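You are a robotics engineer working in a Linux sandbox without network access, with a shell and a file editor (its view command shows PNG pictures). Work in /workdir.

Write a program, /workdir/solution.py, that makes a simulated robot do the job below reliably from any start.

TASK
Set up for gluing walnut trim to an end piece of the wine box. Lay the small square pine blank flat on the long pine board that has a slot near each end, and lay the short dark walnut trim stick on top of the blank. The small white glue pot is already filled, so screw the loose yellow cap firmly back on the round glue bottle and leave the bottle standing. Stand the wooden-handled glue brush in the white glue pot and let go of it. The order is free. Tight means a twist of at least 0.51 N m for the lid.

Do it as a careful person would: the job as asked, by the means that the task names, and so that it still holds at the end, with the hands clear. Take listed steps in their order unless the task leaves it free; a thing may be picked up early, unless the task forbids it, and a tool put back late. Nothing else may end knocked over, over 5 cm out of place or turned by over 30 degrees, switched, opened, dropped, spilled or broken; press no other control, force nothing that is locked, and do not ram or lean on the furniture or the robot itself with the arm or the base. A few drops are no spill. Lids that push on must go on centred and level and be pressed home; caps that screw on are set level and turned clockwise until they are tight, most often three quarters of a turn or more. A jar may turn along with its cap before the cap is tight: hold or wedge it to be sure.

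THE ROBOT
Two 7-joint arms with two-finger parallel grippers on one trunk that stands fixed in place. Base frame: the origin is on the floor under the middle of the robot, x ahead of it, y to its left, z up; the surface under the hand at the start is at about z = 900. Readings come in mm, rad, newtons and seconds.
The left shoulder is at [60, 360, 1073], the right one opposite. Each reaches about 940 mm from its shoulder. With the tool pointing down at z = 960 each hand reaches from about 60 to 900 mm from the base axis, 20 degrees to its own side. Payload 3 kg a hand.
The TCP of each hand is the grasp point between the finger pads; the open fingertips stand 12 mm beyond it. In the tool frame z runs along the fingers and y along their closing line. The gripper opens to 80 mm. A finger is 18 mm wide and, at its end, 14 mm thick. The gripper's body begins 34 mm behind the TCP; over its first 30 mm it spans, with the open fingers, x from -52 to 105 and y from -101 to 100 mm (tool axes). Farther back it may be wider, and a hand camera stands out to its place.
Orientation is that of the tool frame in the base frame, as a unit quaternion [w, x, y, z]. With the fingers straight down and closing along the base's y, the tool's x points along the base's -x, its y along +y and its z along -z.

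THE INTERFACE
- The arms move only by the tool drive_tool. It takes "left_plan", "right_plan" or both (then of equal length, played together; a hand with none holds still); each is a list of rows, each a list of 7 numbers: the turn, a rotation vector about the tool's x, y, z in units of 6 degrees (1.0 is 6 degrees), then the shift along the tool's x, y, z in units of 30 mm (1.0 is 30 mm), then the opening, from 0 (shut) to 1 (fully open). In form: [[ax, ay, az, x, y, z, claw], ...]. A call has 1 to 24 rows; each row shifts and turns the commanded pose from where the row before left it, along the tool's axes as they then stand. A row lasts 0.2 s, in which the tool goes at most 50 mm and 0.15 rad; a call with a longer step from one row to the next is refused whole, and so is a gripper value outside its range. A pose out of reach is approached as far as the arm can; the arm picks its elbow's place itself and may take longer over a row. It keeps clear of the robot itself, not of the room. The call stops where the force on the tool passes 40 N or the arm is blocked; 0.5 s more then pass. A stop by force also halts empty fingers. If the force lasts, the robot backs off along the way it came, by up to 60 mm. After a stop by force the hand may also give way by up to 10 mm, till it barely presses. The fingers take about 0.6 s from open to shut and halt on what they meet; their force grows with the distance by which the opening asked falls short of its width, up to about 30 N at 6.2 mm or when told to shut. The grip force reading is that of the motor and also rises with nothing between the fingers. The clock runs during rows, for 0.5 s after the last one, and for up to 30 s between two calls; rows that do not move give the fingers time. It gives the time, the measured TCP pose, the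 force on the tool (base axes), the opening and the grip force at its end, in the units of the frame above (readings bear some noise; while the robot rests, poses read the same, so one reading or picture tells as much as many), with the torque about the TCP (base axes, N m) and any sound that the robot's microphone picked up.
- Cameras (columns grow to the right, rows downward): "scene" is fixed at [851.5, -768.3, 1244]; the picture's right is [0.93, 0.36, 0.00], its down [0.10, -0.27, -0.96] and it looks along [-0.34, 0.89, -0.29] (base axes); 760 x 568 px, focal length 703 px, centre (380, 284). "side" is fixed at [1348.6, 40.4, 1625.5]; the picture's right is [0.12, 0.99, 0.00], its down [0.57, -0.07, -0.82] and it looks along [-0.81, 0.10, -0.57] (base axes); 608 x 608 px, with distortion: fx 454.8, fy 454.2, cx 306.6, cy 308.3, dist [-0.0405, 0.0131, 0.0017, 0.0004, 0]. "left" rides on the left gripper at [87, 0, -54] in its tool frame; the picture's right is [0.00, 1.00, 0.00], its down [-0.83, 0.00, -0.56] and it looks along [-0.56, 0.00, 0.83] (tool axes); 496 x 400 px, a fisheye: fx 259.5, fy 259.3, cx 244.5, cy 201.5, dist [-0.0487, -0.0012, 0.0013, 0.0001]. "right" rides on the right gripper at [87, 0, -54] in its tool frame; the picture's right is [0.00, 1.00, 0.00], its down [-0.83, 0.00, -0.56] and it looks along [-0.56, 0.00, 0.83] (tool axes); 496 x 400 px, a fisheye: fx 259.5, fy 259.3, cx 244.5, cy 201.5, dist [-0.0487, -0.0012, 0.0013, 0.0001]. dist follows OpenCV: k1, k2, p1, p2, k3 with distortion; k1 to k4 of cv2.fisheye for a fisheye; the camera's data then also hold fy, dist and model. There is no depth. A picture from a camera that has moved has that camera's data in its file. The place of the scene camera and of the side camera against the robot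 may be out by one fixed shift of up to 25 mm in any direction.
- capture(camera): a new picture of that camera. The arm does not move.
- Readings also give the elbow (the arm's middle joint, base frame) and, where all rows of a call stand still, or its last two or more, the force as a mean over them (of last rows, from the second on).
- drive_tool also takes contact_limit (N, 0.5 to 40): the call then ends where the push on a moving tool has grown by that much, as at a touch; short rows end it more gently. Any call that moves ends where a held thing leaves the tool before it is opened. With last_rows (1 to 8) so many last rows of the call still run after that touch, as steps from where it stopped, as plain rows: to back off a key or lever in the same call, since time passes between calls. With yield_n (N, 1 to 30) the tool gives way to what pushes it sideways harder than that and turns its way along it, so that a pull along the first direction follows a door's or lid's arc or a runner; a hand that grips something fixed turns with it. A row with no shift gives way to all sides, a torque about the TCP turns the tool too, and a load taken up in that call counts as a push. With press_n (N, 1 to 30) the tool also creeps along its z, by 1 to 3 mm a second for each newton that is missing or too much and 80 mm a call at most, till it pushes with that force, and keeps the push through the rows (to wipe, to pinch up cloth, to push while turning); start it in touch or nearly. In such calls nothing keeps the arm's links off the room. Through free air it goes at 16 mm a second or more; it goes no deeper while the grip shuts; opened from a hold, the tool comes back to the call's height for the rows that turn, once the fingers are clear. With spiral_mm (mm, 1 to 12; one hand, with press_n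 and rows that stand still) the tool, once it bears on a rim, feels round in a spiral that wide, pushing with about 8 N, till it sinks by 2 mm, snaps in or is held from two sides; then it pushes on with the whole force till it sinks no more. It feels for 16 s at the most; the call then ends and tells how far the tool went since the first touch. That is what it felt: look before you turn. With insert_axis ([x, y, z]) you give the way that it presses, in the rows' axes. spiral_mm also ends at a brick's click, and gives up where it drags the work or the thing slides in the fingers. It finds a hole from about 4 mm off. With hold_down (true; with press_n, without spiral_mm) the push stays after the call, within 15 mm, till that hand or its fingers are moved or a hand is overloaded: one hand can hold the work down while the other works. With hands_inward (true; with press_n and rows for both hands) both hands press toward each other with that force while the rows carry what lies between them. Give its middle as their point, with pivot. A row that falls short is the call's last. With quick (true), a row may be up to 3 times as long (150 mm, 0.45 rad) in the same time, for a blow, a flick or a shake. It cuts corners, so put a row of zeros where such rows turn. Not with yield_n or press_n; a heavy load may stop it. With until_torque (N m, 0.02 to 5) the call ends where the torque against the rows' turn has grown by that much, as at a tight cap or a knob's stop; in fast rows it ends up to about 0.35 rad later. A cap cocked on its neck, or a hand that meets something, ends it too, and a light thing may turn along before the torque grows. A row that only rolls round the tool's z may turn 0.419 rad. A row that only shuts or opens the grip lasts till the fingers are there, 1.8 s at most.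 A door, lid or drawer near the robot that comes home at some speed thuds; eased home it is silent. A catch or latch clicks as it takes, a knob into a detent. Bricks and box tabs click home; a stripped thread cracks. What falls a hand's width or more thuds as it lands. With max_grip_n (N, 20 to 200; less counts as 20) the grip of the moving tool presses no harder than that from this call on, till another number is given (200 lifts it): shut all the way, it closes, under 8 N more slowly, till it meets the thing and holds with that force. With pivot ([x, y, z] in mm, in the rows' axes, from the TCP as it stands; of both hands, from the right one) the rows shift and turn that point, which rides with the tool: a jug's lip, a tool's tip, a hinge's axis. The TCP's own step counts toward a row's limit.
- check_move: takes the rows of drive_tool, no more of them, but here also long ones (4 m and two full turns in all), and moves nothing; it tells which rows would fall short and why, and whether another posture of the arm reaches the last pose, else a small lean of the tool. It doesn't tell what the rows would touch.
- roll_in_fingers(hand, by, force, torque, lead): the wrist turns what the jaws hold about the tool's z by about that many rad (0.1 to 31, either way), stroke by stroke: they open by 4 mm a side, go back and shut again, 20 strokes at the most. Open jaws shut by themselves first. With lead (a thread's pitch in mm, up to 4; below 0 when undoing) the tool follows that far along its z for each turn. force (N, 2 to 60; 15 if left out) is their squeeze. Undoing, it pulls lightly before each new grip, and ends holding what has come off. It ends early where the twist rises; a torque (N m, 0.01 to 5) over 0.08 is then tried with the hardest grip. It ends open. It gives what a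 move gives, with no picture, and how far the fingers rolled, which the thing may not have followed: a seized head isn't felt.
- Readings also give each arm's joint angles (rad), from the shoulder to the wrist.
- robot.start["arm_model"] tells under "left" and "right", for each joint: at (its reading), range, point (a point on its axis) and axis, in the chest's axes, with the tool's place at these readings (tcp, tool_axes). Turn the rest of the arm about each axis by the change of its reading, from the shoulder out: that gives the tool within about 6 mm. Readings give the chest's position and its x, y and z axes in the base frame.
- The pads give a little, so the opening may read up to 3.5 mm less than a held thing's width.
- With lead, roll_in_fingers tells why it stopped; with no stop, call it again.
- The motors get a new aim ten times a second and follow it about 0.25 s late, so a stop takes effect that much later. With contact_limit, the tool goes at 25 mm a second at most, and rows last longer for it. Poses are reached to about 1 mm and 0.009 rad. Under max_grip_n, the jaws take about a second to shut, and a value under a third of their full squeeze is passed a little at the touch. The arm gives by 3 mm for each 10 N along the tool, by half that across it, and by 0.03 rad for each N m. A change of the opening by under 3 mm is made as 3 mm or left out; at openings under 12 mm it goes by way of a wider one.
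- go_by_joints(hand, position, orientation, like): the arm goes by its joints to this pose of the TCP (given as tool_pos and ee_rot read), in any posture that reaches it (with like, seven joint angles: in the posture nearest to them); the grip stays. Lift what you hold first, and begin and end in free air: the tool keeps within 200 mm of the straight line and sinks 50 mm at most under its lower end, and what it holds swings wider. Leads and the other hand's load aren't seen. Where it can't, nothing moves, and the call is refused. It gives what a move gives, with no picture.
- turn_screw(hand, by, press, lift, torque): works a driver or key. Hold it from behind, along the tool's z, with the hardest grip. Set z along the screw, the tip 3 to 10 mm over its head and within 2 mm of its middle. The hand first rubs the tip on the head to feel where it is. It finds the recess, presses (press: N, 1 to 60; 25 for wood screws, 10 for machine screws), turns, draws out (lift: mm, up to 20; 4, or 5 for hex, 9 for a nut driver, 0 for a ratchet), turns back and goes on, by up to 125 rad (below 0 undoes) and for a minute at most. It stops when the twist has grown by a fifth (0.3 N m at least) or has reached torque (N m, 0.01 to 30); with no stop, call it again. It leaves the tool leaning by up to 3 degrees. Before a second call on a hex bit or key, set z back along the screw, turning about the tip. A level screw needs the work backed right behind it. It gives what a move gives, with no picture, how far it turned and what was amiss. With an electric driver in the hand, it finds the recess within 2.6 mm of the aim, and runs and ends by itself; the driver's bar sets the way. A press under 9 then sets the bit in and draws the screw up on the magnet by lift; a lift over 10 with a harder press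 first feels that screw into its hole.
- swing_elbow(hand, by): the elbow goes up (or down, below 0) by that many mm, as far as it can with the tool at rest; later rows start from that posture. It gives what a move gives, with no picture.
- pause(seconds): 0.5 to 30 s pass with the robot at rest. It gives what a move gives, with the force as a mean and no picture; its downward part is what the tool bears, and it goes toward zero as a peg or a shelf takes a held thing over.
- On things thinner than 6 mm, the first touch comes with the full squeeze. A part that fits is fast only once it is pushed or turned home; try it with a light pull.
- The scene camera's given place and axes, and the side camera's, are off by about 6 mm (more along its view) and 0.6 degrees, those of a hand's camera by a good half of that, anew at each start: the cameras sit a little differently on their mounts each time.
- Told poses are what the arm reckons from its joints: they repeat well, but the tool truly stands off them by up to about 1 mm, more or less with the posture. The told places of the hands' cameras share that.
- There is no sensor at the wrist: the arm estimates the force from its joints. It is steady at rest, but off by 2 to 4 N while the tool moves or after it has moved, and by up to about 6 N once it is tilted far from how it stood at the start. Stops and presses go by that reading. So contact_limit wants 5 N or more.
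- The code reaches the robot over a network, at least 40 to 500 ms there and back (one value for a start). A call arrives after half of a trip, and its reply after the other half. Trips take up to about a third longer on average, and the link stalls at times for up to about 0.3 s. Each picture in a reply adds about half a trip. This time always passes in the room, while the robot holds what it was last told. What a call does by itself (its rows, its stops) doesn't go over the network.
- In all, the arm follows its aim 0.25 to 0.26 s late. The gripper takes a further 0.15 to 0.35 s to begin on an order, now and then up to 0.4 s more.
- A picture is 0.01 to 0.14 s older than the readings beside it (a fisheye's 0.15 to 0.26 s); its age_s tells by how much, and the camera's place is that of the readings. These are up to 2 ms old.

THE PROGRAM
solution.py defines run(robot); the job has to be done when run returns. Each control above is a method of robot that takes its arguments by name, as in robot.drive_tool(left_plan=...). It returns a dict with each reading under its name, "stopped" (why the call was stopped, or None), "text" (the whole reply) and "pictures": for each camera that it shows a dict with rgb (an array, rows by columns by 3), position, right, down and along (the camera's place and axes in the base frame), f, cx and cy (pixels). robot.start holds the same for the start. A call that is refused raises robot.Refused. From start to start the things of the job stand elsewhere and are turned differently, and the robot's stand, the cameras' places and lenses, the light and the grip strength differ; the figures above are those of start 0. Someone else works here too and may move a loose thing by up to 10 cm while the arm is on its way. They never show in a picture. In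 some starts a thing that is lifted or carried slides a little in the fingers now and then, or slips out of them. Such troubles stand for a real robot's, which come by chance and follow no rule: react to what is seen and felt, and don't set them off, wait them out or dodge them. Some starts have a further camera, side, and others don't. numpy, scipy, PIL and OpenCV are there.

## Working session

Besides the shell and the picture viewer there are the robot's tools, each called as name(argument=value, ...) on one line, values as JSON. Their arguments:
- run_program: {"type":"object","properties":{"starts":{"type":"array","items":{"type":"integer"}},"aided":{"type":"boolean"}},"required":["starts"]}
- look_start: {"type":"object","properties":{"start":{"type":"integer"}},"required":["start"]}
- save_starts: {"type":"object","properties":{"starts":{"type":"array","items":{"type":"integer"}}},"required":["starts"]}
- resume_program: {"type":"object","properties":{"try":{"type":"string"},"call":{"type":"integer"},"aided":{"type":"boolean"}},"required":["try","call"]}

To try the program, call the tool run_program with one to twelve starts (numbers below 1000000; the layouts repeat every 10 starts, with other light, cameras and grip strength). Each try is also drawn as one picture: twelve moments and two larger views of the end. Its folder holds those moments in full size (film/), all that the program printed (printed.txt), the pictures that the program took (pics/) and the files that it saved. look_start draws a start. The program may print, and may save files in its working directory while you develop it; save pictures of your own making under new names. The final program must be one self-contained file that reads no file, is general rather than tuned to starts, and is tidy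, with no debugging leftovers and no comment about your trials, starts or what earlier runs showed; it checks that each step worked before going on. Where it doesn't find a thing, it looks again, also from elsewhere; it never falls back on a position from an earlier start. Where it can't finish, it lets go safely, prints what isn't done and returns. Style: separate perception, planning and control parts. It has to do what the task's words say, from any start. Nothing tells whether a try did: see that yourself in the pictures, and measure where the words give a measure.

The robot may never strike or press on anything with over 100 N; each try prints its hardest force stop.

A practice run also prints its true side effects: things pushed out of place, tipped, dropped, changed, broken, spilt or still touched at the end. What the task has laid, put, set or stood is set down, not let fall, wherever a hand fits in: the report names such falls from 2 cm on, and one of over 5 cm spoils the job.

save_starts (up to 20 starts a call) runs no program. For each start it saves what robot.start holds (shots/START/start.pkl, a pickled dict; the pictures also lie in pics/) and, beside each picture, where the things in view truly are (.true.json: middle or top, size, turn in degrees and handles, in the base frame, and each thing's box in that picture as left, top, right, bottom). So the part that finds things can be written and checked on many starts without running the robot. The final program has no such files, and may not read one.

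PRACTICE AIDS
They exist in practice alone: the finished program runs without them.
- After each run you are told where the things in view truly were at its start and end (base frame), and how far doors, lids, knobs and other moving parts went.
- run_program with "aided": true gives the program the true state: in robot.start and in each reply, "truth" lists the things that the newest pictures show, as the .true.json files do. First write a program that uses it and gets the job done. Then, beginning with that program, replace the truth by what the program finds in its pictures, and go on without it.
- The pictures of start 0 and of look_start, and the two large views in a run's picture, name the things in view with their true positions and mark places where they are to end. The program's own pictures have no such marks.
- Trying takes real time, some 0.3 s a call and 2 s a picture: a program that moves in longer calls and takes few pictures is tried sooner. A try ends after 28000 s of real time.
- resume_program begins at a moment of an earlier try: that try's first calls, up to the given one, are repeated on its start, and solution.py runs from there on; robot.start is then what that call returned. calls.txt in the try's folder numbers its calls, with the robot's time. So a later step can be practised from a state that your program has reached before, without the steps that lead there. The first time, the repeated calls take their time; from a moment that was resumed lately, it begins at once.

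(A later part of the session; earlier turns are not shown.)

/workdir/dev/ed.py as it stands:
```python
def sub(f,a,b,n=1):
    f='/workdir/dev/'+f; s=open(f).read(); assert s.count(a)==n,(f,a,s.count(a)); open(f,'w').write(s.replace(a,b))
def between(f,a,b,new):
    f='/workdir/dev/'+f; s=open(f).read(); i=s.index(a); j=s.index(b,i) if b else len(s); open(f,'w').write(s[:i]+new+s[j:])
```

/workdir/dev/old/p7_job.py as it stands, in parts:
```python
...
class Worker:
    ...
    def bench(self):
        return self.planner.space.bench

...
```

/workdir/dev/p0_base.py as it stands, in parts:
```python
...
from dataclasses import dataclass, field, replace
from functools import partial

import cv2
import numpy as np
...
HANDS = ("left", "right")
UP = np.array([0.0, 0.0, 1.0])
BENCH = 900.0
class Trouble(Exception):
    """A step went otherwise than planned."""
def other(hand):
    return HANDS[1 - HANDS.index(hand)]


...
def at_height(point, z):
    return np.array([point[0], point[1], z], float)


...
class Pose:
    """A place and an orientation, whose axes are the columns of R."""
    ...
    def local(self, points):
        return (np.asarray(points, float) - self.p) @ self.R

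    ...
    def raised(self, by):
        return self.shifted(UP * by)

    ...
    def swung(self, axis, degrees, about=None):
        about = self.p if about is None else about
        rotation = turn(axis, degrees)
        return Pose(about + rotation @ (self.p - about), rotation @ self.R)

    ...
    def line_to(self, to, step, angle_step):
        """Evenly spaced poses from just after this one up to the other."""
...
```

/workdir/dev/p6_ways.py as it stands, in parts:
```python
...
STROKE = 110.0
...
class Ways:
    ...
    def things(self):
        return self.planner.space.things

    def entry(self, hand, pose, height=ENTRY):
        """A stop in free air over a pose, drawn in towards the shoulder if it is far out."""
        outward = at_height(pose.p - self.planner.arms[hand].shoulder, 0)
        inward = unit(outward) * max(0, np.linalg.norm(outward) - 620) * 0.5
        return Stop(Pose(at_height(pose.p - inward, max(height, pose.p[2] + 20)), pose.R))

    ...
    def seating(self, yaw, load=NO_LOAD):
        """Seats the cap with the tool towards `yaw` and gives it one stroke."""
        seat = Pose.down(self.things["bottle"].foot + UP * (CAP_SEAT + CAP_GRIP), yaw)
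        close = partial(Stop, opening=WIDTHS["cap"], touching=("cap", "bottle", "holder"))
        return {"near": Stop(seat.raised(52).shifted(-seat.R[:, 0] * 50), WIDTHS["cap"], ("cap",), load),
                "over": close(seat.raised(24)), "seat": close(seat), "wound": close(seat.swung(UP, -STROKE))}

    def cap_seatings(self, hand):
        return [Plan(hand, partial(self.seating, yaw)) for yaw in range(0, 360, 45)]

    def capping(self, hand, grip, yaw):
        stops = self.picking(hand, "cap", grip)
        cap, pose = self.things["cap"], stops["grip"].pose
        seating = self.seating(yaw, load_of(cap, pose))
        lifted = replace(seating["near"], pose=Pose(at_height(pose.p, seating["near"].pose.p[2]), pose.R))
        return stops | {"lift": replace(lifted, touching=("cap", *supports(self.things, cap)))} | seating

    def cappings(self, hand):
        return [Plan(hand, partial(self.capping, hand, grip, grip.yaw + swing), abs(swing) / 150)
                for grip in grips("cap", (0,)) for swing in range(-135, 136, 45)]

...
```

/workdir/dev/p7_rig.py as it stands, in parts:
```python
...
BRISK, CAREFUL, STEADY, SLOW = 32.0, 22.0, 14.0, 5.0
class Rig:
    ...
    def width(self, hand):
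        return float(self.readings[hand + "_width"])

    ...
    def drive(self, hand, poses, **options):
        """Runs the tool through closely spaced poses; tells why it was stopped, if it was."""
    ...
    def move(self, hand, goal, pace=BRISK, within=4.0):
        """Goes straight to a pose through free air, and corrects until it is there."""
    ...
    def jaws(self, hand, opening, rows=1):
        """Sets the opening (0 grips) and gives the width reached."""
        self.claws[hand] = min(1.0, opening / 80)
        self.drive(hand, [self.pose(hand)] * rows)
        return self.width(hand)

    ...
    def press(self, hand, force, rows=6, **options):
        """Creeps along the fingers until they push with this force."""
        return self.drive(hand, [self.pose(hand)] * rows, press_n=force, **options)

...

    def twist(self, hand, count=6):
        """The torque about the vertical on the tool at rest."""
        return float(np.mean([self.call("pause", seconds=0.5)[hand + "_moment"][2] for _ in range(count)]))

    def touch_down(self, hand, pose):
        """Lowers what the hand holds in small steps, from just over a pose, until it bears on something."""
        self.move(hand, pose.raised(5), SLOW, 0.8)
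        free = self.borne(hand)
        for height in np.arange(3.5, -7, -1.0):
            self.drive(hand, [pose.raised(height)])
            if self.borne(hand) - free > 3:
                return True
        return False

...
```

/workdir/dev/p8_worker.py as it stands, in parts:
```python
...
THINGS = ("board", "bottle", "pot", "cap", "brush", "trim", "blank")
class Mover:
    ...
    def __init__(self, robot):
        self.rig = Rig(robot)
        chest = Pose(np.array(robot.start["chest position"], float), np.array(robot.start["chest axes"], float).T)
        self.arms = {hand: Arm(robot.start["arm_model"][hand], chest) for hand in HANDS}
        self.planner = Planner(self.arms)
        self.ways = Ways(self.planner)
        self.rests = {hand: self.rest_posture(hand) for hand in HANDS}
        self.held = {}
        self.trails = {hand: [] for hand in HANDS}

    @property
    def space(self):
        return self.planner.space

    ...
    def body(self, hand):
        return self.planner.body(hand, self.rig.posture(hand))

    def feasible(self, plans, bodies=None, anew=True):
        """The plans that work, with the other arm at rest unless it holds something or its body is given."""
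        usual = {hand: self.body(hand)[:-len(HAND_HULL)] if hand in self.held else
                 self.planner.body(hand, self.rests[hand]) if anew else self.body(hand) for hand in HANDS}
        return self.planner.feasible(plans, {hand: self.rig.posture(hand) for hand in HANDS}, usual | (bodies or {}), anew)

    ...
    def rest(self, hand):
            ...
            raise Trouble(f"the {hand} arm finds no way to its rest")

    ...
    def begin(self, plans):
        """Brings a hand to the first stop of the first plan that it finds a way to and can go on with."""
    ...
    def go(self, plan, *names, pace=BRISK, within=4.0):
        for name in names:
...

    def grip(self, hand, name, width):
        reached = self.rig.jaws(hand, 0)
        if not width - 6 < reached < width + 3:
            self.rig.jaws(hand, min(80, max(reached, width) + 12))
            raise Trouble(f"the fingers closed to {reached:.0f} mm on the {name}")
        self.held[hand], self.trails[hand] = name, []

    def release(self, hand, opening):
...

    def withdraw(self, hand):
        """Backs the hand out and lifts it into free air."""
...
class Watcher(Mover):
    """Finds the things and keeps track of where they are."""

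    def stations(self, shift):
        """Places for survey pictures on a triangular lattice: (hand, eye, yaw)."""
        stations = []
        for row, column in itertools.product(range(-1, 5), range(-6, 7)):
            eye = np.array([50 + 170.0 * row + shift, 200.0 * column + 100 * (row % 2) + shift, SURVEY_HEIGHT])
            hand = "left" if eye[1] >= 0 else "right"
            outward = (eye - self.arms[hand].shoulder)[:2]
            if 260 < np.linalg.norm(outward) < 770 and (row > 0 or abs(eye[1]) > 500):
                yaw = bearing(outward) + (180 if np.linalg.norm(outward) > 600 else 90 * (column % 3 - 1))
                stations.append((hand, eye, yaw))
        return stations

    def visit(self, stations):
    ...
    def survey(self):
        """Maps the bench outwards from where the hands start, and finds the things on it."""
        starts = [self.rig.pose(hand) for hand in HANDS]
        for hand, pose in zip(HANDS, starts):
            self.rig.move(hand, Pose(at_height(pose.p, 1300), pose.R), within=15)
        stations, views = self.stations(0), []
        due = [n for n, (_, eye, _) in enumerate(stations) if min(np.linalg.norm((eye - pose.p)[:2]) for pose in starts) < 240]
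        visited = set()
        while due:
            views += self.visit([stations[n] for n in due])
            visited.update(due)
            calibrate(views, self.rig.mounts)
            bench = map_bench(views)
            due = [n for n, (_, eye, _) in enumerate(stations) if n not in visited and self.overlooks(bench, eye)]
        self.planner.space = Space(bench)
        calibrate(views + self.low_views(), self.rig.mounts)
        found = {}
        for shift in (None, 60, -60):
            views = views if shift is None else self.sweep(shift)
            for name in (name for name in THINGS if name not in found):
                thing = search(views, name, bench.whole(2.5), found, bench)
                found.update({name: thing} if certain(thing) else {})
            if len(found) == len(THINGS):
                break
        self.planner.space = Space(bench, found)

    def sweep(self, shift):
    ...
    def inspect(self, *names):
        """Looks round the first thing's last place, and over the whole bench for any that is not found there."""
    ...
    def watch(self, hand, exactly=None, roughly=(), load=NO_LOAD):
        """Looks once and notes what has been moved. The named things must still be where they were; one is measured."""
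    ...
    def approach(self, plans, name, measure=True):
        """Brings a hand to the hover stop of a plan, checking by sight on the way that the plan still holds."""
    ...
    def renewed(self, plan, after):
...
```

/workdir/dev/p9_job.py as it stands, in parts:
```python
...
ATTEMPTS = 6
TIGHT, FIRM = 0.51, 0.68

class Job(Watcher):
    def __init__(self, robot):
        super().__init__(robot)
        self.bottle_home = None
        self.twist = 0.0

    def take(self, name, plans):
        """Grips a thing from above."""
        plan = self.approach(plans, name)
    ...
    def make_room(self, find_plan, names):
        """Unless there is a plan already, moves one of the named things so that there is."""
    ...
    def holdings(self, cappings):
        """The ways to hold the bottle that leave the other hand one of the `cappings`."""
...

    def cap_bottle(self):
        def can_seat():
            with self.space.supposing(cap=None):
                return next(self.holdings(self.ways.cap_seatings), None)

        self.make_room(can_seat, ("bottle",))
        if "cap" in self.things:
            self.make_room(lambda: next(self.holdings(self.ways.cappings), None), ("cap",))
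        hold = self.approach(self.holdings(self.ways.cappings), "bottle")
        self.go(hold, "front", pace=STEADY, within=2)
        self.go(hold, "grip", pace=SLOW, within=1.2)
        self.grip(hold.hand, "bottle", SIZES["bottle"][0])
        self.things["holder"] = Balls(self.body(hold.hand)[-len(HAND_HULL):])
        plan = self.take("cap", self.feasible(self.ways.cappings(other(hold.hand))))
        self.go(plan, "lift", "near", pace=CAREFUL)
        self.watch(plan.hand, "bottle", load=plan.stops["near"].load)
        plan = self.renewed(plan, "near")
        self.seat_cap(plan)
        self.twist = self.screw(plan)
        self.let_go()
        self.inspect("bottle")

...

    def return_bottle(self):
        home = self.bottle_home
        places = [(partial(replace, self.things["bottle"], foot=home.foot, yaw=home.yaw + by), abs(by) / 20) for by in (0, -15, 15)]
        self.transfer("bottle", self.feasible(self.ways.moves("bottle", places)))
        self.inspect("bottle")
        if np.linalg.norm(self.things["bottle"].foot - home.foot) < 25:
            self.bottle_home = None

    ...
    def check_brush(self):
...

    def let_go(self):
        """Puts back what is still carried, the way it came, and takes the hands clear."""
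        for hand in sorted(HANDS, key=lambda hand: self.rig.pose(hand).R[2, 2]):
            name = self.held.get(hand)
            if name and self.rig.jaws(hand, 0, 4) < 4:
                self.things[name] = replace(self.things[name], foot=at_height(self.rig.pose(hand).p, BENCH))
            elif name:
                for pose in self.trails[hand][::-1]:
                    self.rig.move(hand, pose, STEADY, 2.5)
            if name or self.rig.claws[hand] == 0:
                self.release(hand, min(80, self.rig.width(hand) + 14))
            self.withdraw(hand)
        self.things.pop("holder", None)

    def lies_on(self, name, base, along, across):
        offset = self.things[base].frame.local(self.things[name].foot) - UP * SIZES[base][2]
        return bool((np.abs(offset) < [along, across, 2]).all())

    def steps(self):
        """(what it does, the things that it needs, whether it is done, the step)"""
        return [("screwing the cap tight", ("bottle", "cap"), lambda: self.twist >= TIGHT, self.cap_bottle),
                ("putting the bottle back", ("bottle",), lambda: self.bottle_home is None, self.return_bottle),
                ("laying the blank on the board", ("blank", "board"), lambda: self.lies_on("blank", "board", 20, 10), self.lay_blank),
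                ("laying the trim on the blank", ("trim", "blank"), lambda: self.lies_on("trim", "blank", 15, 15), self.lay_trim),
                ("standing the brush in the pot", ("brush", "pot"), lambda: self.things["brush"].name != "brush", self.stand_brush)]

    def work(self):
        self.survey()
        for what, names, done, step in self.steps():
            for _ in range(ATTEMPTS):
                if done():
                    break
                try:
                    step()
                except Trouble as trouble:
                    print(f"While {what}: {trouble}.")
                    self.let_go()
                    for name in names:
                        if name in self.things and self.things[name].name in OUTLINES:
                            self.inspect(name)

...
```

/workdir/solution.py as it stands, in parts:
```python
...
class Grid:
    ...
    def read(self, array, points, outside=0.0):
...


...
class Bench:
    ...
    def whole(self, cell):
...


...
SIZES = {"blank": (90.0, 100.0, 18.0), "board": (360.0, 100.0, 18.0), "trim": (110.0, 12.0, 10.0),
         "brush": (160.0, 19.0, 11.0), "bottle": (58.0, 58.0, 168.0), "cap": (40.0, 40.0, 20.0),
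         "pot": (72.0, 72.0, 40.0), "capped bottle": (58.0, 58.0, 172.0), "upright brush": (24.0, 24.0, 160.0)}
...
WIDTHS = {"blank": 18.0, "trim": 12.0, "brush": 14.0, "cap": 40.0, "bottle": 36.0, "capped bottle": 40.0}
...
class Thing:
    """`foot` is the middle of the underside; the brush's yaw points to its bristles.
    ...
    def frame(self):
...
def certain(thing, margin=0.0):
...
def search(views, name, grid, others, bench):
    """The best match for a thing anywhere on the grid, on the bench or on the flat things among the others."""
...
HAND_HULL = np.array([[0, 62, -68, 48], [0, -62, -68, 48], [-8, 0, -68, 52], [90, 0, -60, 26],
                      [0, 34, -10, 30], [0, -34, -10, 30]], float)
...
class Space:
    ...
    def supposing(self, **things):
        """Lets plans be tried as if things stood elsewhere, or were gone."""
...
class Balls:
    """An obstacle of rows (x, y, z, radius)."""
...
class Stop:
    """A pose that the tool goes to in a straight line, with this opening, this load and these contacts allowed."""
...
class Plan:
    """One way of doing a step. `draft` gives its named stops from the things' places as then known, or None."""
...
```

```bash
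cd /workdir/dev && cat p3_things.py p4_body.py dbg.py
```

```text
# ---------------------------------------------------------------- perception: the things of the job

SIZES = {"blank": (90.0, 100.0, 18.0), "board": (360.0, 100.0, 18.0), "trim": (110.0, 12.0, 10.0),
         "brush": (160.0, 19.0, 11.0), "bottle": (58.0, 58.0, 168.0), "cap": (40.0, 40.0, 20.0),
         "pot": (72.0, 72.0, 40.0), "capped bottle": (58.0, 58.0, 172.0), "upright brush": (24.0, 24.0, 160.0)}
ROUND = ("bottle", "cap", "pot", "capped bottle", "upright brush")
WIDTHS = {"blank": 18.0, "trim": 12.0, "brush": 14.0, "cap": 40.0, "bottle": 36.0, "capped bottle": 40.0}
POT_FLOOR = 4.0


@dataclass(frozen=True)
class Thing:
    """`foot` is the middle of the underside; the brush's yaw points to its bristles.

    `score` tells how well its edges matched the pictures, `sighted` what share of them was in view."""
    name: str
    foot: np.ndarray
    yaw: float = 0.0
    score: float = 0.0
    sighted: float = 0.0

    @property
    def size(self):
        return np.array(SIZES[self.name])

    @property
    def frame(self):
        return Pose(self.foot, turn(UP, self.yaw))

    @property
    def top(self):
        return self.foot + UP * self.size[2]

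    def distance(self, points):
        """From points to the thing's surface; below zero inside it."""
        beyond = np.abs(self.frame.local(points) - UP * self.size[2] / 2) - self.size / 2
        if self.name in ROUND:
            radial = np.linalg.norm((points - self.foot)[..., :2], axis=-1) - self.size[0] / 2
            beyond = np.stack([radial, beyond[..., 2]], -1)
        return np.linalg.norm(np.maximum(beyond, 0), axis=-1) + np.minimum(beyond.max(-1), 0)


@dataclass(frozen=True)
class Edge:
    """Points along an edge of a thing, in its frame; inside, `cue` is higher than outside by `contrast` at least.

    Where the side under the edge faces the camera and looks alike, the outline lies `drop` lower."""
    points: np.ndarray
    normals: np.ndarray
    cue: int
    contrast: float
    drop: float = 0.0


def straight(start, end, z, *looks):
    """The inside is on the left, seen from above."""
    start, end = at_height(start, z), at_height(end, z)
    count = int(np.clip(np.linalg.norm(end - start) / 7, 3, 14))
    shares = (np.arange(count)[:, None] + 0.8) / (count + 0.6)
    return Edge(start + shares * (end - start), np.tile(unit(np.cross(end - start, UP)), (count, 1)), *looks)


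def rectangle(first, last, width, z, *looks):
    ends = [(first, -width / 2), (last, -width / 2), (last, width / 2), (first, width / 2)]
    return [straight(a, b, z, *looks) for a, b in zip(ends, ends[1:] + ends[:1])]


def circle(radius, z, *looks):
    thirds = np.array([heading(angle) for angle in range(0, 360, 12)]).reshape(3, -1, 3)
    return [Edge(normals * radius + UP * z, normals, *looks) for normals in thirds]


OUTLINES = {
    "board": rectangle(-180, 180, 100, 18, LIGHT, 0.1)
    + [straight((x, -side), (x, side), 18, LIGHT, 0.12) for x, side in ((161, 30), (-161, -30))],
    "blank": rectangle(-45, 45, 100, 18, PINE, 0.12),
    "trim": rectangle(-55, 55, 12, 10, WALNUT, 0.5, 10),
    "brush": rectangle(-80, 28, 14, 6, ORANGE, 0.5) + rectangle(28, 52, 19, 9, GREY, 0.5)[1::2],
    "bottle": circle(15.3, 168, LIGHT, -0.4),
    "cap": circle(19.6, 20, YELLOW, 0.5, 20),
    "capped bottle": circle(19.6, 172, YELLOW, 0.4, 20),
    "pot": circle(35.5, 40, GREY, 0.5)}
HALF_TURN_ALIKE = ("board", "blank", "trim")
SURE = {"board": 0.7, "bottle": 0.7, "pot": 0.48, "cap": 0.6, "brush": 0.6, "trim": 0.7, "blank": 0.72, "capped bottle": 0.5}


def blend(views, points, cue, whole_rows=False):
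    """A cue at points in space as the nearer views see it; NaN where none does."""
    total, weights = np.zeros((2, *points.shape[:-1]), np.float32)
    for view in views:
        total, weights = add_sight(total, weights, view, points, cue, whole_rows)
    return np.where(weights > 0, total / np.maximum(weights, 1e-12), np.nan)


def add_sight(total, weights, view, points, cue, whole_rows):
    values, seen = view.sample(points, cue)
    rays = view.pose.p - points
    weight = seen * (rays[..., 2] * 200 / (rays ** 2).sum(-1)) ** 3
    if whole_rows:
        weight = np.broadcast_to(weight.min(1, keepdims=True), weight.shape)
    return total + weight * values, weights + weight


def verdict(edge_scores):
    """One score from those of the edges: the weakest counts as much as all the others."""
    return (np.mean(edge_scores, 0) + np.min(edge_scores, 0)) / 2


def candidates(views, name, grid, base):
    """The places on the grid where the thing's outline fits, the best first."""
    edges = OUTLINES[name]
    planes = {}
    for key in {(edge.cue, edge.points[0, 2]) for edge in edges}:
        plane = blend(views, grid.points(base + key[1]), key[0]).astype(np.float32)
        planes[key] = np.pad(plane, 90, constant_values=np.nan)

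    def shifted(plane, point):
        i, j = np.round(point[:2] / grid.cell).astype(int) + 90
        return plane[i:i + grid.shape[0], j:j + grid.shape[1]]

    period = 180 if name in HALF_TURN_ALIKE else 360
    best, yaws = np.full((2, *grid.shape), -1.0)
    for yaw in [0] if name in ROUND else np.arange(0, period, 450 / SIZES[name][0]):
        scores, R = [], turn(UP, yaw)
        for edge in edges:
            plane = planes[edge.cue, edge.points[0, 2]]
            steps = [(shifted(plane, point - 3 * normal) - shifted(plane, point + 3 * normal)) / edge.contrast
                     for point, normal in zip(edge.points @ R.T, edge.normals @ R.T)]
            scores.append(np.nan_to_num(np.clip(steps, -0.5, 1), nan=0.3).mean(0))
        score = verdict(scores)
        yaws[score > best] = yaw
        best = np.maximum(best, score)
    peaks = np.argwhere(best == ndimage.maximum_filter(best, 9))
    peaks = sorted(map(tuple, peaks), key=lambda peak: -best[peak])[:300]
    return [Thing(name, grid.point(peak, base), yaws[peak], best[peak]) for peak in peaks]


def profiles(views, thing, offsets):
    """For each edge, its cue across each of its points, in units of its contrast; NaN where it is hidden."""
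    frame, found = thing.frame, []
    for edge in OUTLINES[thing.name]:
        points, normals = frame.carry(edge.points), edge.normals @ frame.R.T
        total, weights = np.zeros((2, len(points), len(offsets)))
        for view in views:
            facing = ((view.pose.p - points) * normals).sum(1) > 0
            lines = (points - UP * edge.drop * facing[:, None])[:, None] + offsets[:, None] * normals[:, None]
            total, weights = add_sight(total, weights, view, lines, edge.cue, True)
        found.append(np.where(weights > 0, total / np.maximum(weights, 1e-12), np.nan) / edge.contrast)
    return found


def fit(views, thing, reach=5.0):
    """Moves a thing by up to `reach` until its outline lies on the pictures' edges, and scores the match."""
    edges = OUTLINES[thing.name]
    points, normals = (np.vstack(part) for part in zip(*((edge.points, edge.normals) for edge in edges)))
    arm = np.linalg.norm(points[:, :2], axis=1).max()
    levers = np.column_stack([normals[:, :2], np.cross(points, normals)[:, 2] / arm])
    for span in (reach, reach / 3, 0.6):
        offsets = np.arange(-2 * span - 3, 2 * span + 3.01, 0.25)
        slope = -ndimage.gaussian_filter1d(np.vstack(profiles(views, thing, offsets)), 4, axis=1, order=1) * 16
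        merit = np.nan_to_num(slope / (1 + np.abs(slope)))
        steps = np.linspace(-span, span, 13)
        moves = np.array(list(itertools.product(steps, steps, [0] if thing.name in ROUND else steps)))
        across = (moves @ levers.T - offsets[0]) / 0.25
        rows = np.broadcast_to(np.arange(len(points)), across.shape)
        x, y, spin = moves[ndimage.map_coordinates(merit, [rows, across], order=1).sum(1).argmax()]
        thing = replace(thing, foot=thing.frame.carry([x, y, 0]), yaw=thing.yaw + np.degrees(spin / arm))
    steps = [np.clip(profile[:, 0] - profile[:, 1], -0.5, 1) for profile in profiles(views, thing, np.array([-2.2, 2.2]))]
    seen = [step[np.isfinite(step)] for step in steps]
    scores = [step.mean() for step in seen if len(step) > 1]
    return replace(thing, score=float(verdict(scores)) if scores else 0.0, sighted=len(scores) / len(edges))


def certain(thing, margin=0.0):
    return thing.sighted > 0.65 and thing.score >= SURE[thing.name] + margin


def supports(things, thing):
    """The flat things under a thing's middle that it could rest on."""
    flat = {"board": (), "blank": ("board",)}.get(thing.name, ("board", "blank"))
    return tuple(name for name in flat
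                 if name in things and things[name].distance(at_height(thing.foot, things[name].top[2] - 1)) < 0)


def plausible(thing, others, bench):
    """Whether the thing would rest on something there, without being inside another."""
    level = max([BENCH] + [others[name].top[2] for name in supports(others, thing)])
    beside = [each for each in others.values() if each.top[2] > level + 2 and each.foot[2] < thing.top[2] - 2]
    return (abs(level - thing.foot[2]) < 2 and bench.depth(thing.foot) > 0
            and all(each.distance(at_height(thing.foot, each.foot[2] + 5)) > thing.size[:2].min() / 2 - 8 for each in beside))


def search(views, name, grid, others, bench):
    """The best match for a thing anywhere on the grid, on the bench or on the flat things among the others."""
    flat = [others[each] for each in ("board", "blank") if each in others and name in WIDTHS]
    found = [Thing(name, np.zeros(3))]
    for base in {BENCH} | {each.top[2] for each in flat}:
        guesses = (guess for guess in candidates(views, name, grid, base) if plausible(guess, others, bench))
        found += [fit(views, guess) for guess in itertools.islice(guesses, 6)]
    return max(found, key=lambda thing: thing.score * (thing.sighted > 0.65))


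def handle_shows(view, pot):
    """Whether the brush's handle rises straight out of the pot, as a bar of its colour."""
    sideways = unit(np.cross(UP, view.pose.p - pot.foot))
    across, heights = np.meshgrid(np.arange(-36.0, 37.0), np.arange(70.0, 155.0, 3.0))
    colour, seen = view.sample(pot.foot + across[..., None] * sideways + heights[..., None] * UP, ORANGE)
    rows = seen.all(1)
    if rows.sum() < 12:
        return False
    bar = ndimage.uniform_filter1d(colour[rows], 7, axis=1)
    contrast = np.clip((bar[:, 14:-14] - np.maximum(bar[:, :-28], bar[:, 28:])) / 0.4, 0, 1)
    return contrast.mean(0).max() > 0.5
# ---------------------------------------------------------------- planning: the robot's body

def box_skin(low, high, spacing):
    """Points all over the faces of a box."""
    ticks = [np.linspace(a, b, int(np.ceil((b - a) / spacing)) + 1) for a, b in zip(low, high)]
    points = np.array(list(itertools.product(*ticks)))
    return points[((points == low) | (points == high)).any(1)]


def with_radius(points, radius):
    return np.column_stack([points, np.full(len(points), float(radius))])


PALM = with_radius(np.vstack([
    box_skin([-20, -100, -50], [20, 100, -34], 22), box_skin([-30, -100, -100], [30, 100, -62], 30),
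    box_skin([-52, -20, -82], [-32, 20, -46], 22), box_skin([80, -13, -76], [106, 13, -44], 16),
    box_skin([-22, -88, -150], [22, 88, -120], 45), np.linspace([30, 0, -90], [80, 0, -62], 4)]), 2)
FINGER = np.vstack([box_skin([-9, 0, -8], [9, 14, 12], 10), corners([-10, 8, -30], [10, 26, -20])])


def hand_balls(opening):
    """The gripper as balls (x, y, z, radius) in the tool frame."""
    finger = FINGER + [0, opening / 2, 0]
    return np.vstack([PALM, with_radius(finger, 0), with_radius(finger * [1, -1, 1], 0)])


class Arm:
    """Kinematics of one arm, for many postures at once, and its links as balls."""

    def __init__(self, model, chest):
        self.at = np.array(model["at"])
        self.low, self.high = np.array(model["range"]).T
        self.points = chest.carry(model["point"])
        self.axes = np.array([chest.R @ unit(axis) for axis in model["axis"]])
        self.tool = chest @ Pose(np.array(model["tcp"]), Rotation.from_matrix(np.array(model["tool_axes"]).T).as_matrix())
        self.skews = np.array([np.cross(np.eye(3), axis) for axis in self.axes])
        self.shoulder = self.points[0]
        self.links, self.balls = self.link_balls()

    def link_balls(self):
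        shoulder, _, upper, elbow, wrist, _, flange = self.points
        _, pitch, _, bend, twist, flex, _ = self.axes
        fore = twist * np.sign(twist @ (wrist - elbow))
        flex = flex * -np.sign(shoulder[1])
        back = -self.tool.R[:, 2]
        rods = [(0, shoulder - 330 * UP, shoulder - 120 * UP, 78),
                (1, shoulder - 65 * pitch, shoulder + 65 * pitch, 68),
                (2, shoulder, upper, 66),
                (3, elbow - 55 * bend, elbow + 55 * bend, 62),
                (4, wrist - 370 * fore, wrist - 240 * fore, 62),
                (5, wrist - 220 * fore + 40 * flex, wrist - 130 * fore + 85 * flex, 45),
                (5, wrist - 130 * fore + 85 * flex, wrist + 75 * flex, 50),
                (6, wrist - 10 * flex, wrist + 20 * flex, 54),
                (6, flange + 35 * back, flange + 150 * back, 52)]
        links, balls = [], []
        for link, start, end, radius in rods:
            count = int(np.ceil(np.linalg.norm(end - start) / 45)) + 1
            links += [link] * count
            balls.append(with_radius(np.linspace(start, end, count), radius))
        return np.array(links), np.vstack(balls)

    def frames(self, postures):
        """How each link has turned and shifted since the model's posture."""
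        turns = np.tile(np.eye(3), (len(postures), 8, 1, 1))
        shifts = np.zeros((len(postures), 8, 3))
        for i, (skew, point) in enumerate(zip(self.skews, self.points)):
            angle = (postures[:, i] - self.at[i])[:, None, None]
            turns[:, i + 1] = turns[:, i] @ (np.eye(3) + np.sin(angle) * skew + (1 - np.cos(angle)) * (skew @ skew))
            shifts[:, i + 1] = shifts[:, i] + (turns[:, i] - turns[:, i + 1]) @ point
        return turns, shifts

    def tools(self, turns, shifts):
        return turns[:, 7] @ self.tool.p + shifts[:, 7], turns[:, 7] @ self.tool.R

    def pose(self, posture):
        p, R = self.tools(*self.frames(posture[None]))
        return Pose(p[0], R[0])

    def link_centres(self, turns, shifts):
        return np.einsum("nkij,kj->nki", turns[:, self.links], self.balls[:, :3]) + shifts[:, self.links]

    def slack(self, postures):
        """How far the joints are from their stops."""
        return np.minimum(postures - self.low, self.high - postures).min(-1)

    def solve(self, places, axes, postures, rounds, tidy=True):
        """Damped least squares towards tool poses; gives the postures and the error left.

        Without `tidy` the joints move as little as they can, as the robot's own do along a straight line."""
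        middle, half = (self.low + self.high) / 2, (self.high - self.low) / 2
        for left in range(rounds, -1, -1):
            turns, shifts = self.frames(postures)
            p, R = self.tools(turns, shifts)
            twist = Rotation.from_matrix(axes @ R.transpose(0, 2, 1)).as_rotvec()
            error = np.hstack([(places - p) / 300, twist])
            if not left:
                return postures, 300 * np.linalg.norm(error, axis=1)
            spins = np.einsum("nkij,kj->nki", turns[:, :7], self.axes)
            levers = p[:, None] - np.einsum("nkij,kj->nki", turns[:, :7], self.points) - shifts[:, :7]
            jacobian = np.concatenate([np.cross(spins, levers) / 300, spins], 2)
            drift = (tidy and left > 3) * (-0.3 * ((postures - middle) / half) ** 5 - postures * [0, 0, 0.04, 0, 0, 0, 0])
            wanted = error - np.einsum("nkj,nk->nj", jacobian, drift)
            normal = jacobian.transpose(0, 2, 1) @ jacobian + 0.002 * np.eye(6)
            step = (jacobian @ np.linalg.solve(normal, wanted[..., None]))[..., 0] + drift
            step *= np.minimum(1, 0.4 / (np.abs(step).max(1, keepdims=True) + 1e-9))
            postures = np.clip(postures + step, self.low + 0.04, self.high - 0.04)


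STAND = with_radius(np.linspace([-190, 0, 760], [-190, 0, 1600], 21), 45)
import pickle as _pk, time as _tm, traceback as _tb
_NAMES=dict(blank='square pine blank',board='slotted pine board',trim='short walnut trim',bottle='round glue bottle',cap='lid',brush='glue brush',pot='glue pot')
_run=run
def run(robot):
    np.set_printoptions(precision=1,suppress=True,linewidth=170)
    log=open('log.txt','w'); truth={}; pics=[]; S={}; t0=_tm.time()
    def L(*a): print(f"{S['job'].rig.readings['t']:6.1f}" if 'job' in S else '',*a,file=log,flush=True)
    def wrapm(cls,name,before=None,after=None):
        f=getattr(cls,name)
        def g(self,*a,**k):
            if before: before(self,*a,**k)
            try: r=f(self,*a,**k)
            except Trouble as e:
                if not getattr(e,'told',0): e.told=1; L('!! TROUBLE in',name,e)
                raise
            if after: after(self,r,*a,**k)
            return r
        setattr(cls,name,g)
    def called(rig,r,c,**a):
        S['n']=S.get('n',0)+1
        for x in r.get('truth') or []:
            for k,v in _NAMES.items():
                if x['name']==v and 'centre' in x:
                    o=truth.get(k)
                    if o and (np.linalg.norm(np.subtract(o['centre'],x['centre']))>1.5 or abs(o['tilt']-x['tilt'])>0): L('   truth',k,x['centre'],x['yaw'],x['tilt'])
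                    truth[k]=x
        if c=='capture':
            j=S['job']; pics.append((a['camera'],r['pictures'][a['camera']],rig.width(a['camera']),dict(truth),rig.readings['t'],{k:(t.name,t.foot,t.yaw) for k,t in j.things.items() if k in THINGS}))
        if r.get('stopped'): L('   stopped:',r['stopped'][:150])
        if 'hear' in r['text'] or 'sound' in r['text'].lower(): L('   text:',r['text'][-200:].replace('\n',' '))
    wrapm(Rig,'call',after=called)
    def st(rig,h): return f"p={rig.pose(h).p} w={rig.width(h)} F={rig.readings[h+'_ft_force']}"
    def err(j,k):
        t=j.things[k]; s=f"{k} {t.foot} {t.yaw:.0f} s{t.score:.2f}"
        if k in truth: s+=f" err {(t.foot-truth[k]['centre'])[:2]} {wrap(t.yaw-truth[k]['yaw'],180) if k not in ROUND else 0:.0f}"
        return s
    def d(p): return 'NONE' if p is None else f"{p.hand} c{p.cost:.1f} "+getattr(getattr(p.draft,'func',None),'__name__','')+' '+' '.join(str((a.yaw,a.lean,a.opening,a.along)) if isinstance(a,Grip) else f'{a:.0f}' if isinstance(a,(int,float)) else '' for a in p.draft.args[1:])
    wrapm(Job,'__init__',after=lambda j,r,*a:S.update(job=j))
    def surveyed(j,r):
        S['survey']=len(pics); L('survey',len(pics),'views, real',round(_tm.time()-t0),'call',S['n'],j.space.bench.front.p,[m.p for m in j.rig.mounts.values()])
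        for k in j.things: L('  ',err(j,k))
    wrapm(Job,'survey',after=surveyed)
    for n in ('cap_bottle','return_bottle','lay_blank','lay_trim','stand_brush','let_go','transfer','drag','inspect','sweep','check_brush','seat_cap','screw'):
        if hasattr(Job,n): wrapm(Job,n,before=lambda j,*a,n=n,**k:L('==',n,[x for x in a if isinstance(x,str)],'call',S['n'],'pic',len(pics),'real',round(_tm.time()-t0)))
    wrapm(Job,'inspect',after=lambda j,r,*a,**k:[L('  ',err(j,n)) for n in a])
    wrapm(Job,'begin',after=lambda j,r,*a,**k:(r is None or len(r.stops)>2) and L('  begin',d(r)))
    wrapm(Job,'onward',after=lambda j,r,p,a:r is None and L('  onward fails',a,d(p),j.rig.posture(p.hand).round(2),p.postures[a].round(2)))
    wrapm(Job,'travel',after=lambda j,r,h,g:r or L('  no route',h))
    wrapm(Job,'watch',after=lambda j,r,h,e=None,*a,**k:L('  watch pic',len(pics)-1,err(j,e) if e else ''))
    wrapm(Job,'go',after=lambda j,r,p,*n,**k:len(p.stops)>3 and L('  at',n[-1],st(j.rig,p.hand)))
    wrapm(Job,'grip',after=lambda j,r,h,n,w:L('  grip',n,j.rig.width(h),j.rig.readings[h+'_grasp_force']))
    wrapm(Rig,'press',after=lambda g,r,h,*a,**k:L('  press',k,st(g,h)))
    wrapm(Rig,'borne',after=lambda g,r,h:L('  borne',r,g.pose(h).p[2]))
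    wrapm(Rig,'twist',after=lambda g,r,h,*a:L('  twist %.2f'%r,'yaw %.0f'%bearing(g.pose(h).R[:,0]),st(g,h)))
    try: _run(robot)
    except Exception: L(_tb.format_exc()); print(_tb.format_exc()[-700:])
    j=S['job']; b=j.space.bench
    L('end real',round(_tm.time()-t0),'twist',j.twist)
    _pk.dump(dict(start={k:v for k,v in robot.start.items() if k!='pictures'},pics=pics,n=S.get('survey'),mounts={h:(m.p,m.R) for h,m in j.rig.mounts.items()},
        bench=b and (b.front.p,b.front.R,b.grid.origin,b.grid.cell,b.grid.shape,b.bare,b.heights)),open('state.pkl','wb'))
```

```bash
cd /workdir/dev && cat ed.py build.py
```

```text
def sub(f,a,b,n=1):
    f='/workdir/dev/'+f; s=open(f).read(); assert s.count(a)==n,(f,a,s.count(a)); open(f,'w').write(s.replace(a,b))
def between(f,a,b,new):
    f='/workdir/dev/'+f; s=open(f).read(); i=s.index(a); j=s.index(b,i) if b else len(s); open(f,'w').write(s[:i]+new+s[j:])
import sys,glob,os
os.chdir(os.path.dirname(os.path.abspath(__file__)))
def source(extra=()):
    return '\n\n'.join(open(f).read().strip('\n')+'\n' for f in sorted(glob.glob('p[0-9]*.py'))+list(extra))
if __name__=='__main__':
    open('../solution.py','w').write(source(sys.argv[1:]))
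```

```bash
cd /workdir/dev && cat > /tmp/e.py <<'EOF'
import sys; sys.path.insert(0,'/workdir/dev')
from ed import *
# rig: tighten
sub('p7_rig.py','''    def touch_down(self''','''    def tighten(self, hand, wanted):
        """Turns clockwise in small steps until the twist, measured at rest, is the one wanted; gives the twist reached."""
        slack, twist = self.twist(hand), 0.0
        for _ in range(4):
            self.drive(hand, [self.pose(hand).swung(UP, -2)])
            twist = max(twist, self.twist(hand) - slack)
            if twist >= wanted:
                break
        return twist

    def touch_down(self''')
sub('p7_rig.py','def twist(self, hand, count=6):','def twist(self, hand, count=8):')
# ways: regrip
between('p6_ways.py','    def cap_seatings(self, hand):','    def capping(self','''    def regripping(self, hand, yaw):
        """Comes to a cap that sits on the neck already."""
        stops = self.seating(yaw)
        hover = stops.pop("near").pose
        return {"entry": self.entry(hand, hover), "hover": Stop(hover)} | stops

    def regrips(self, hand):
        return [Plan(hand, partial(self.regripping, hand, yaw)) for yaw in range(0, 360, 45)]

''')
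between('p9_job.py','    def cap_bottle(self):','    def return_bottle','''    def hold_bottle(self, cappings):
        """Holds the bottle with one hand and tells which hand is free."""
        hold = self.approach(self.holdings(cappings), "bottle")
        self.go(hold, "front", pace=STEADY, within=2)
        self.go(hold, "grip", pace=SLOW, within=1.2)
        self.grip(hold.hand, "bottle", SIZES["bottle"][0])
        self.things["holder"] = Balls(self.body(hold.hand)[-len(HAND_HULL):])
        return other(hold.hand)

    def cap_bottle(self):
        def can_turn():
            with self.space.supposing(cap=None):
                return next(self.holdings(self.ways.regrips), None)

        self.make_room(can_turn, ("bottle",))
        if "cap" in self.things:
            self.make_room(lambda: next(self.holdings(self.ways.cappings), None), ("cap",))
            plan = self.seat_cap(self.hold_bottle(self.ways.cappings))
        else:
            plan = self.approach(self.feasible(self.ways.regrips(self.hold_bottle(self.ways.regrips))), "bottle")
            self.go(plan, "over", pace=STEADY, within=1.0)
        self.twist = self.screw(plan)
        self.let_go()
        self.check_bottle()

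    def seat_cap(self, hand):
        """Fetches the cap and sets it level on the neck."""
        plan = self.take("cap", self.feasible(self.ways.cappings(hand)))
        self.go(plan, "lift", "near", pace=CAREFUL)
        self.watch(hand, "bottle", load=plan.stops["near"].load)
        plan = self.renewed(plan, "near")
        self.go(plan, "over", pace=STEADY, within=0.6)
        self.rig.move(hand, plan["seat"].raised(15), SLOW, 0.6)
        for spiral in ({}, {"spiral_mm": 5}, {"spiral_mm": 8}):
            self.rig.press(hand, 8, 8, **spiral)
            if self.rig.pose(hand).p[2] < plan["seat"].p[2] + 7:
                del self.held[hand], self.things["cap"]
                self.things["bottle"] = replace(self.things["bottle"], name="capped bottle")
                return plan
        raise Trouble("the cap does not go over the neck")

    def screw(self, plan):
        """Turns the seated cap clockwise, stroke by stroke, until it is tight; gives the twist reached."""
        hand, twists = plan.hand, [0.0]
        start = Pose(at_height(self.rig.pose(hand).p, plan["seat"].p[2] - 1), plan["seat"].R)
        for _ in range(7):
            self.rig.jaws(hand, 52)
            self.rig.move(hand, start, STEADY, 1.2)
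            if self.rig.jaws(hand, 0) < WIDTHS["cap"] - 4:
                raise Trouble("the cap is not on the neck")
            pose = self.rig.pose(hand)
            if self.rig.drive(hand, pose.line_to(pose.swung(UP, 15 - STROKE), 1, 4), press_n=8, until_torque=0.45):
                twists.append(self.rig.tighten(hand, FIRM))
            if max(twists) >= FIRM or len(twists) > 3:
                break
        self.rig.jaws(hand, 60)
        return max(twists)

    def check_bottle(self):
        """Looks whether the bottle has its cap on, and finds the cap if not."""
        bottle = self.things["bottle"]
        try:
            self.inspect("bottle")
        except Trouble:
            if "cap" in self.things:
                raise
            with self.space.supposing(bottle=replace(bottle, name="bottle"), cap=Thing("cap", bottle.foot)):
                self.inspect("bottle", "cap")
                found = self.things
            self.things.update(found)
            self.twist = 0.0

''')
between('p9_job.py','    def let_go(self):',None,'''    def let_go(self):
        """Puts back what is still carried, the way it came, and takes the hands clear, the upper one first."""
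        for hand in sorted(HANDS, key=lambda hand: ("holder" in self.things and self.held.get(hand) == "bottle")):
            name = self.held.get(hand)
            if name and self.rig.jaws(hand, 0, 4) < 4:
                self.things[name] = replace(self.things[name], foot=at_height(self.rig.pose(hand).p, BENCH))
            elif name:
                while self.trails[hand]:
                    self.rig.move(hand, self.trails[hand].pop(), STEADY, 2.5)
            if self.rig.claws[hand] == 0:
                self.release(hand, self.openings[hand])
            if not self.held:
                self.things.pop("holder", None)
            self.withdraw(hand)
            if self.held:
                self.rest(hand)

    def lies_on(self, name, base, along, across):
        offset = self.things[base].frame.local(self.things[name].foot) - UP * SIZES[base][2]
        return bool((np.abs(offset) < [along, across, 2]).all())

    def steps(self):
        blank_laid = partial(self.lies_on, "blank", "board", 20, 10)
        return [Step("screwing the cap tight", ("bottle", "cap"), self.cap_bottle, lambda: self.twist >= TIGHT),
                Step("putting the bottle back", ("bottle",), self.return_bottle, lambda: self.bottle_home is None),
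                Step("laying the blank on the board", ("board", "blank"), self.lay_blank, blank_laid),
                Step("laying the trim on the blank", ("board", "blank", "trim"), self.lay_trim,
                     partial(self.lies_on, "trim", "blank", 15, 15), blank_laid),
                Step("standing the brush in the pot", ("pot", "brush"), self.stand_brush,
                     lambda: self.things["brush"].name == "upright brush")]

    def is_done(self, step):
        return not self.missing.intersection(step.names) and step.done()

    def check(self, names):
        """Looks again at the named things."""
        for name in (name for name in names if name in self.things):
            if name == "bottle":
                self.check_bottle()
            elif self.things[name].name == "upright brush":
                self.check_brush()
            else:
                self.inspect(name)

    def attempt(self, step):
        """Tries a step until it is done, clearing up and looking again after any trouble."""
        troubled = False
        for _ in range(ATTEMPTS):
            try:
                if troubled:
                    self.let_go()
                    self.check(step.names)
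                troubled = False
                if step.done() or not step.ready():
                    return
                step.do()
            except Trouble as trouble:
                print(f"While {step.what}: {trouble}.")
                troubled = True
        self.let_go()

    def work(self):
        self.survey()
        for _ in range(2):
            for step in self.steps():
                if not self.missing.intersection(step.names):
                    self.attempt(step)
            self.check(THINGS)
            if all(map(self.is_done, self.steps())):
                return


def run(robot):
    job = Job(robot)
    try:
        job.work()
    except Trouble as trouble:
        print(f"Stopped: {trouble}.")
        job.let_go()
    for step in job.steps():
        if not job.is_done(step):
            print(f"Not done: {step.what}.")
''')
sub('p9_job.py','''class Job(Watcher):''','''@dataclass(frozen=True)
class Step:
    """A part of the job: the things that it needs, how to do it, whether it is done and whether it may begin."""
    what: str
    names: tuple
    do: Callable
    done: Callable
    ready: Callable = lambda: True


class Job(Watcher):''')
sub('p0_base.py','from functools import partial\n','from functools import partial\nfrom typing import Callable\n')
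sub('p8_worker.py','''        self.trails = {hand: [] for hand in HANDS}
''','''        self.trails = {hand: [] for hand in HANDS}
        self.openings = {hand: 80.0 for hand in HANDS}
''')
sub('p8_worker.py','''        reached = self.rig.jaws(hand, 0)
        if not width - 6 < reached < width + 3:
            self.rig.jaws(hand, min(80, max(reached, width) + 12))
''','''        self.openings[hand] = self.rig.width(hand)
        reached = self.rig.jaws(hand, 0)
        if not width - 6 < reached < width + 3:
            self.rig.jaws(hand, self.openings[hand])
''')
sub('p8_worker.py','''    """Finds the things and keeps track of where they are."""

''','''    """Finds the things and keeps track of where they are."""

    def __init__(self, robot):
        super().__init__(robot)
        self.missing = set(THINGS)

''')
sub('p8_worker.py','''            for name in (name for name in THINGS if name not in found):
                thing = search(views, name, bench.whole(2.5), found, bench)
                found.update({name: thing} if certain(thing) else {})
            if len(found) == len(THINGS):
                break
''','''            for name in (name for name in THINGS if name not in found):
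                thing = search(views, name, bench.whole(2.5), found, bench)
                found.update({name: thing} if certain(thing) else {})
            self.missing -= set(found)
            if not self.missing:
                break
''')
EOF
python3 /tmp/e.py && sed -i "s/'cap_bottle','return_bottle'/'cap_bottle','check','return_bottle'/" dbg.py && python3 build.py dbg.py && python3 -c "import ast;ast.parse(open('/workdir/solution.py').read())"
```

```text
(no output)
```

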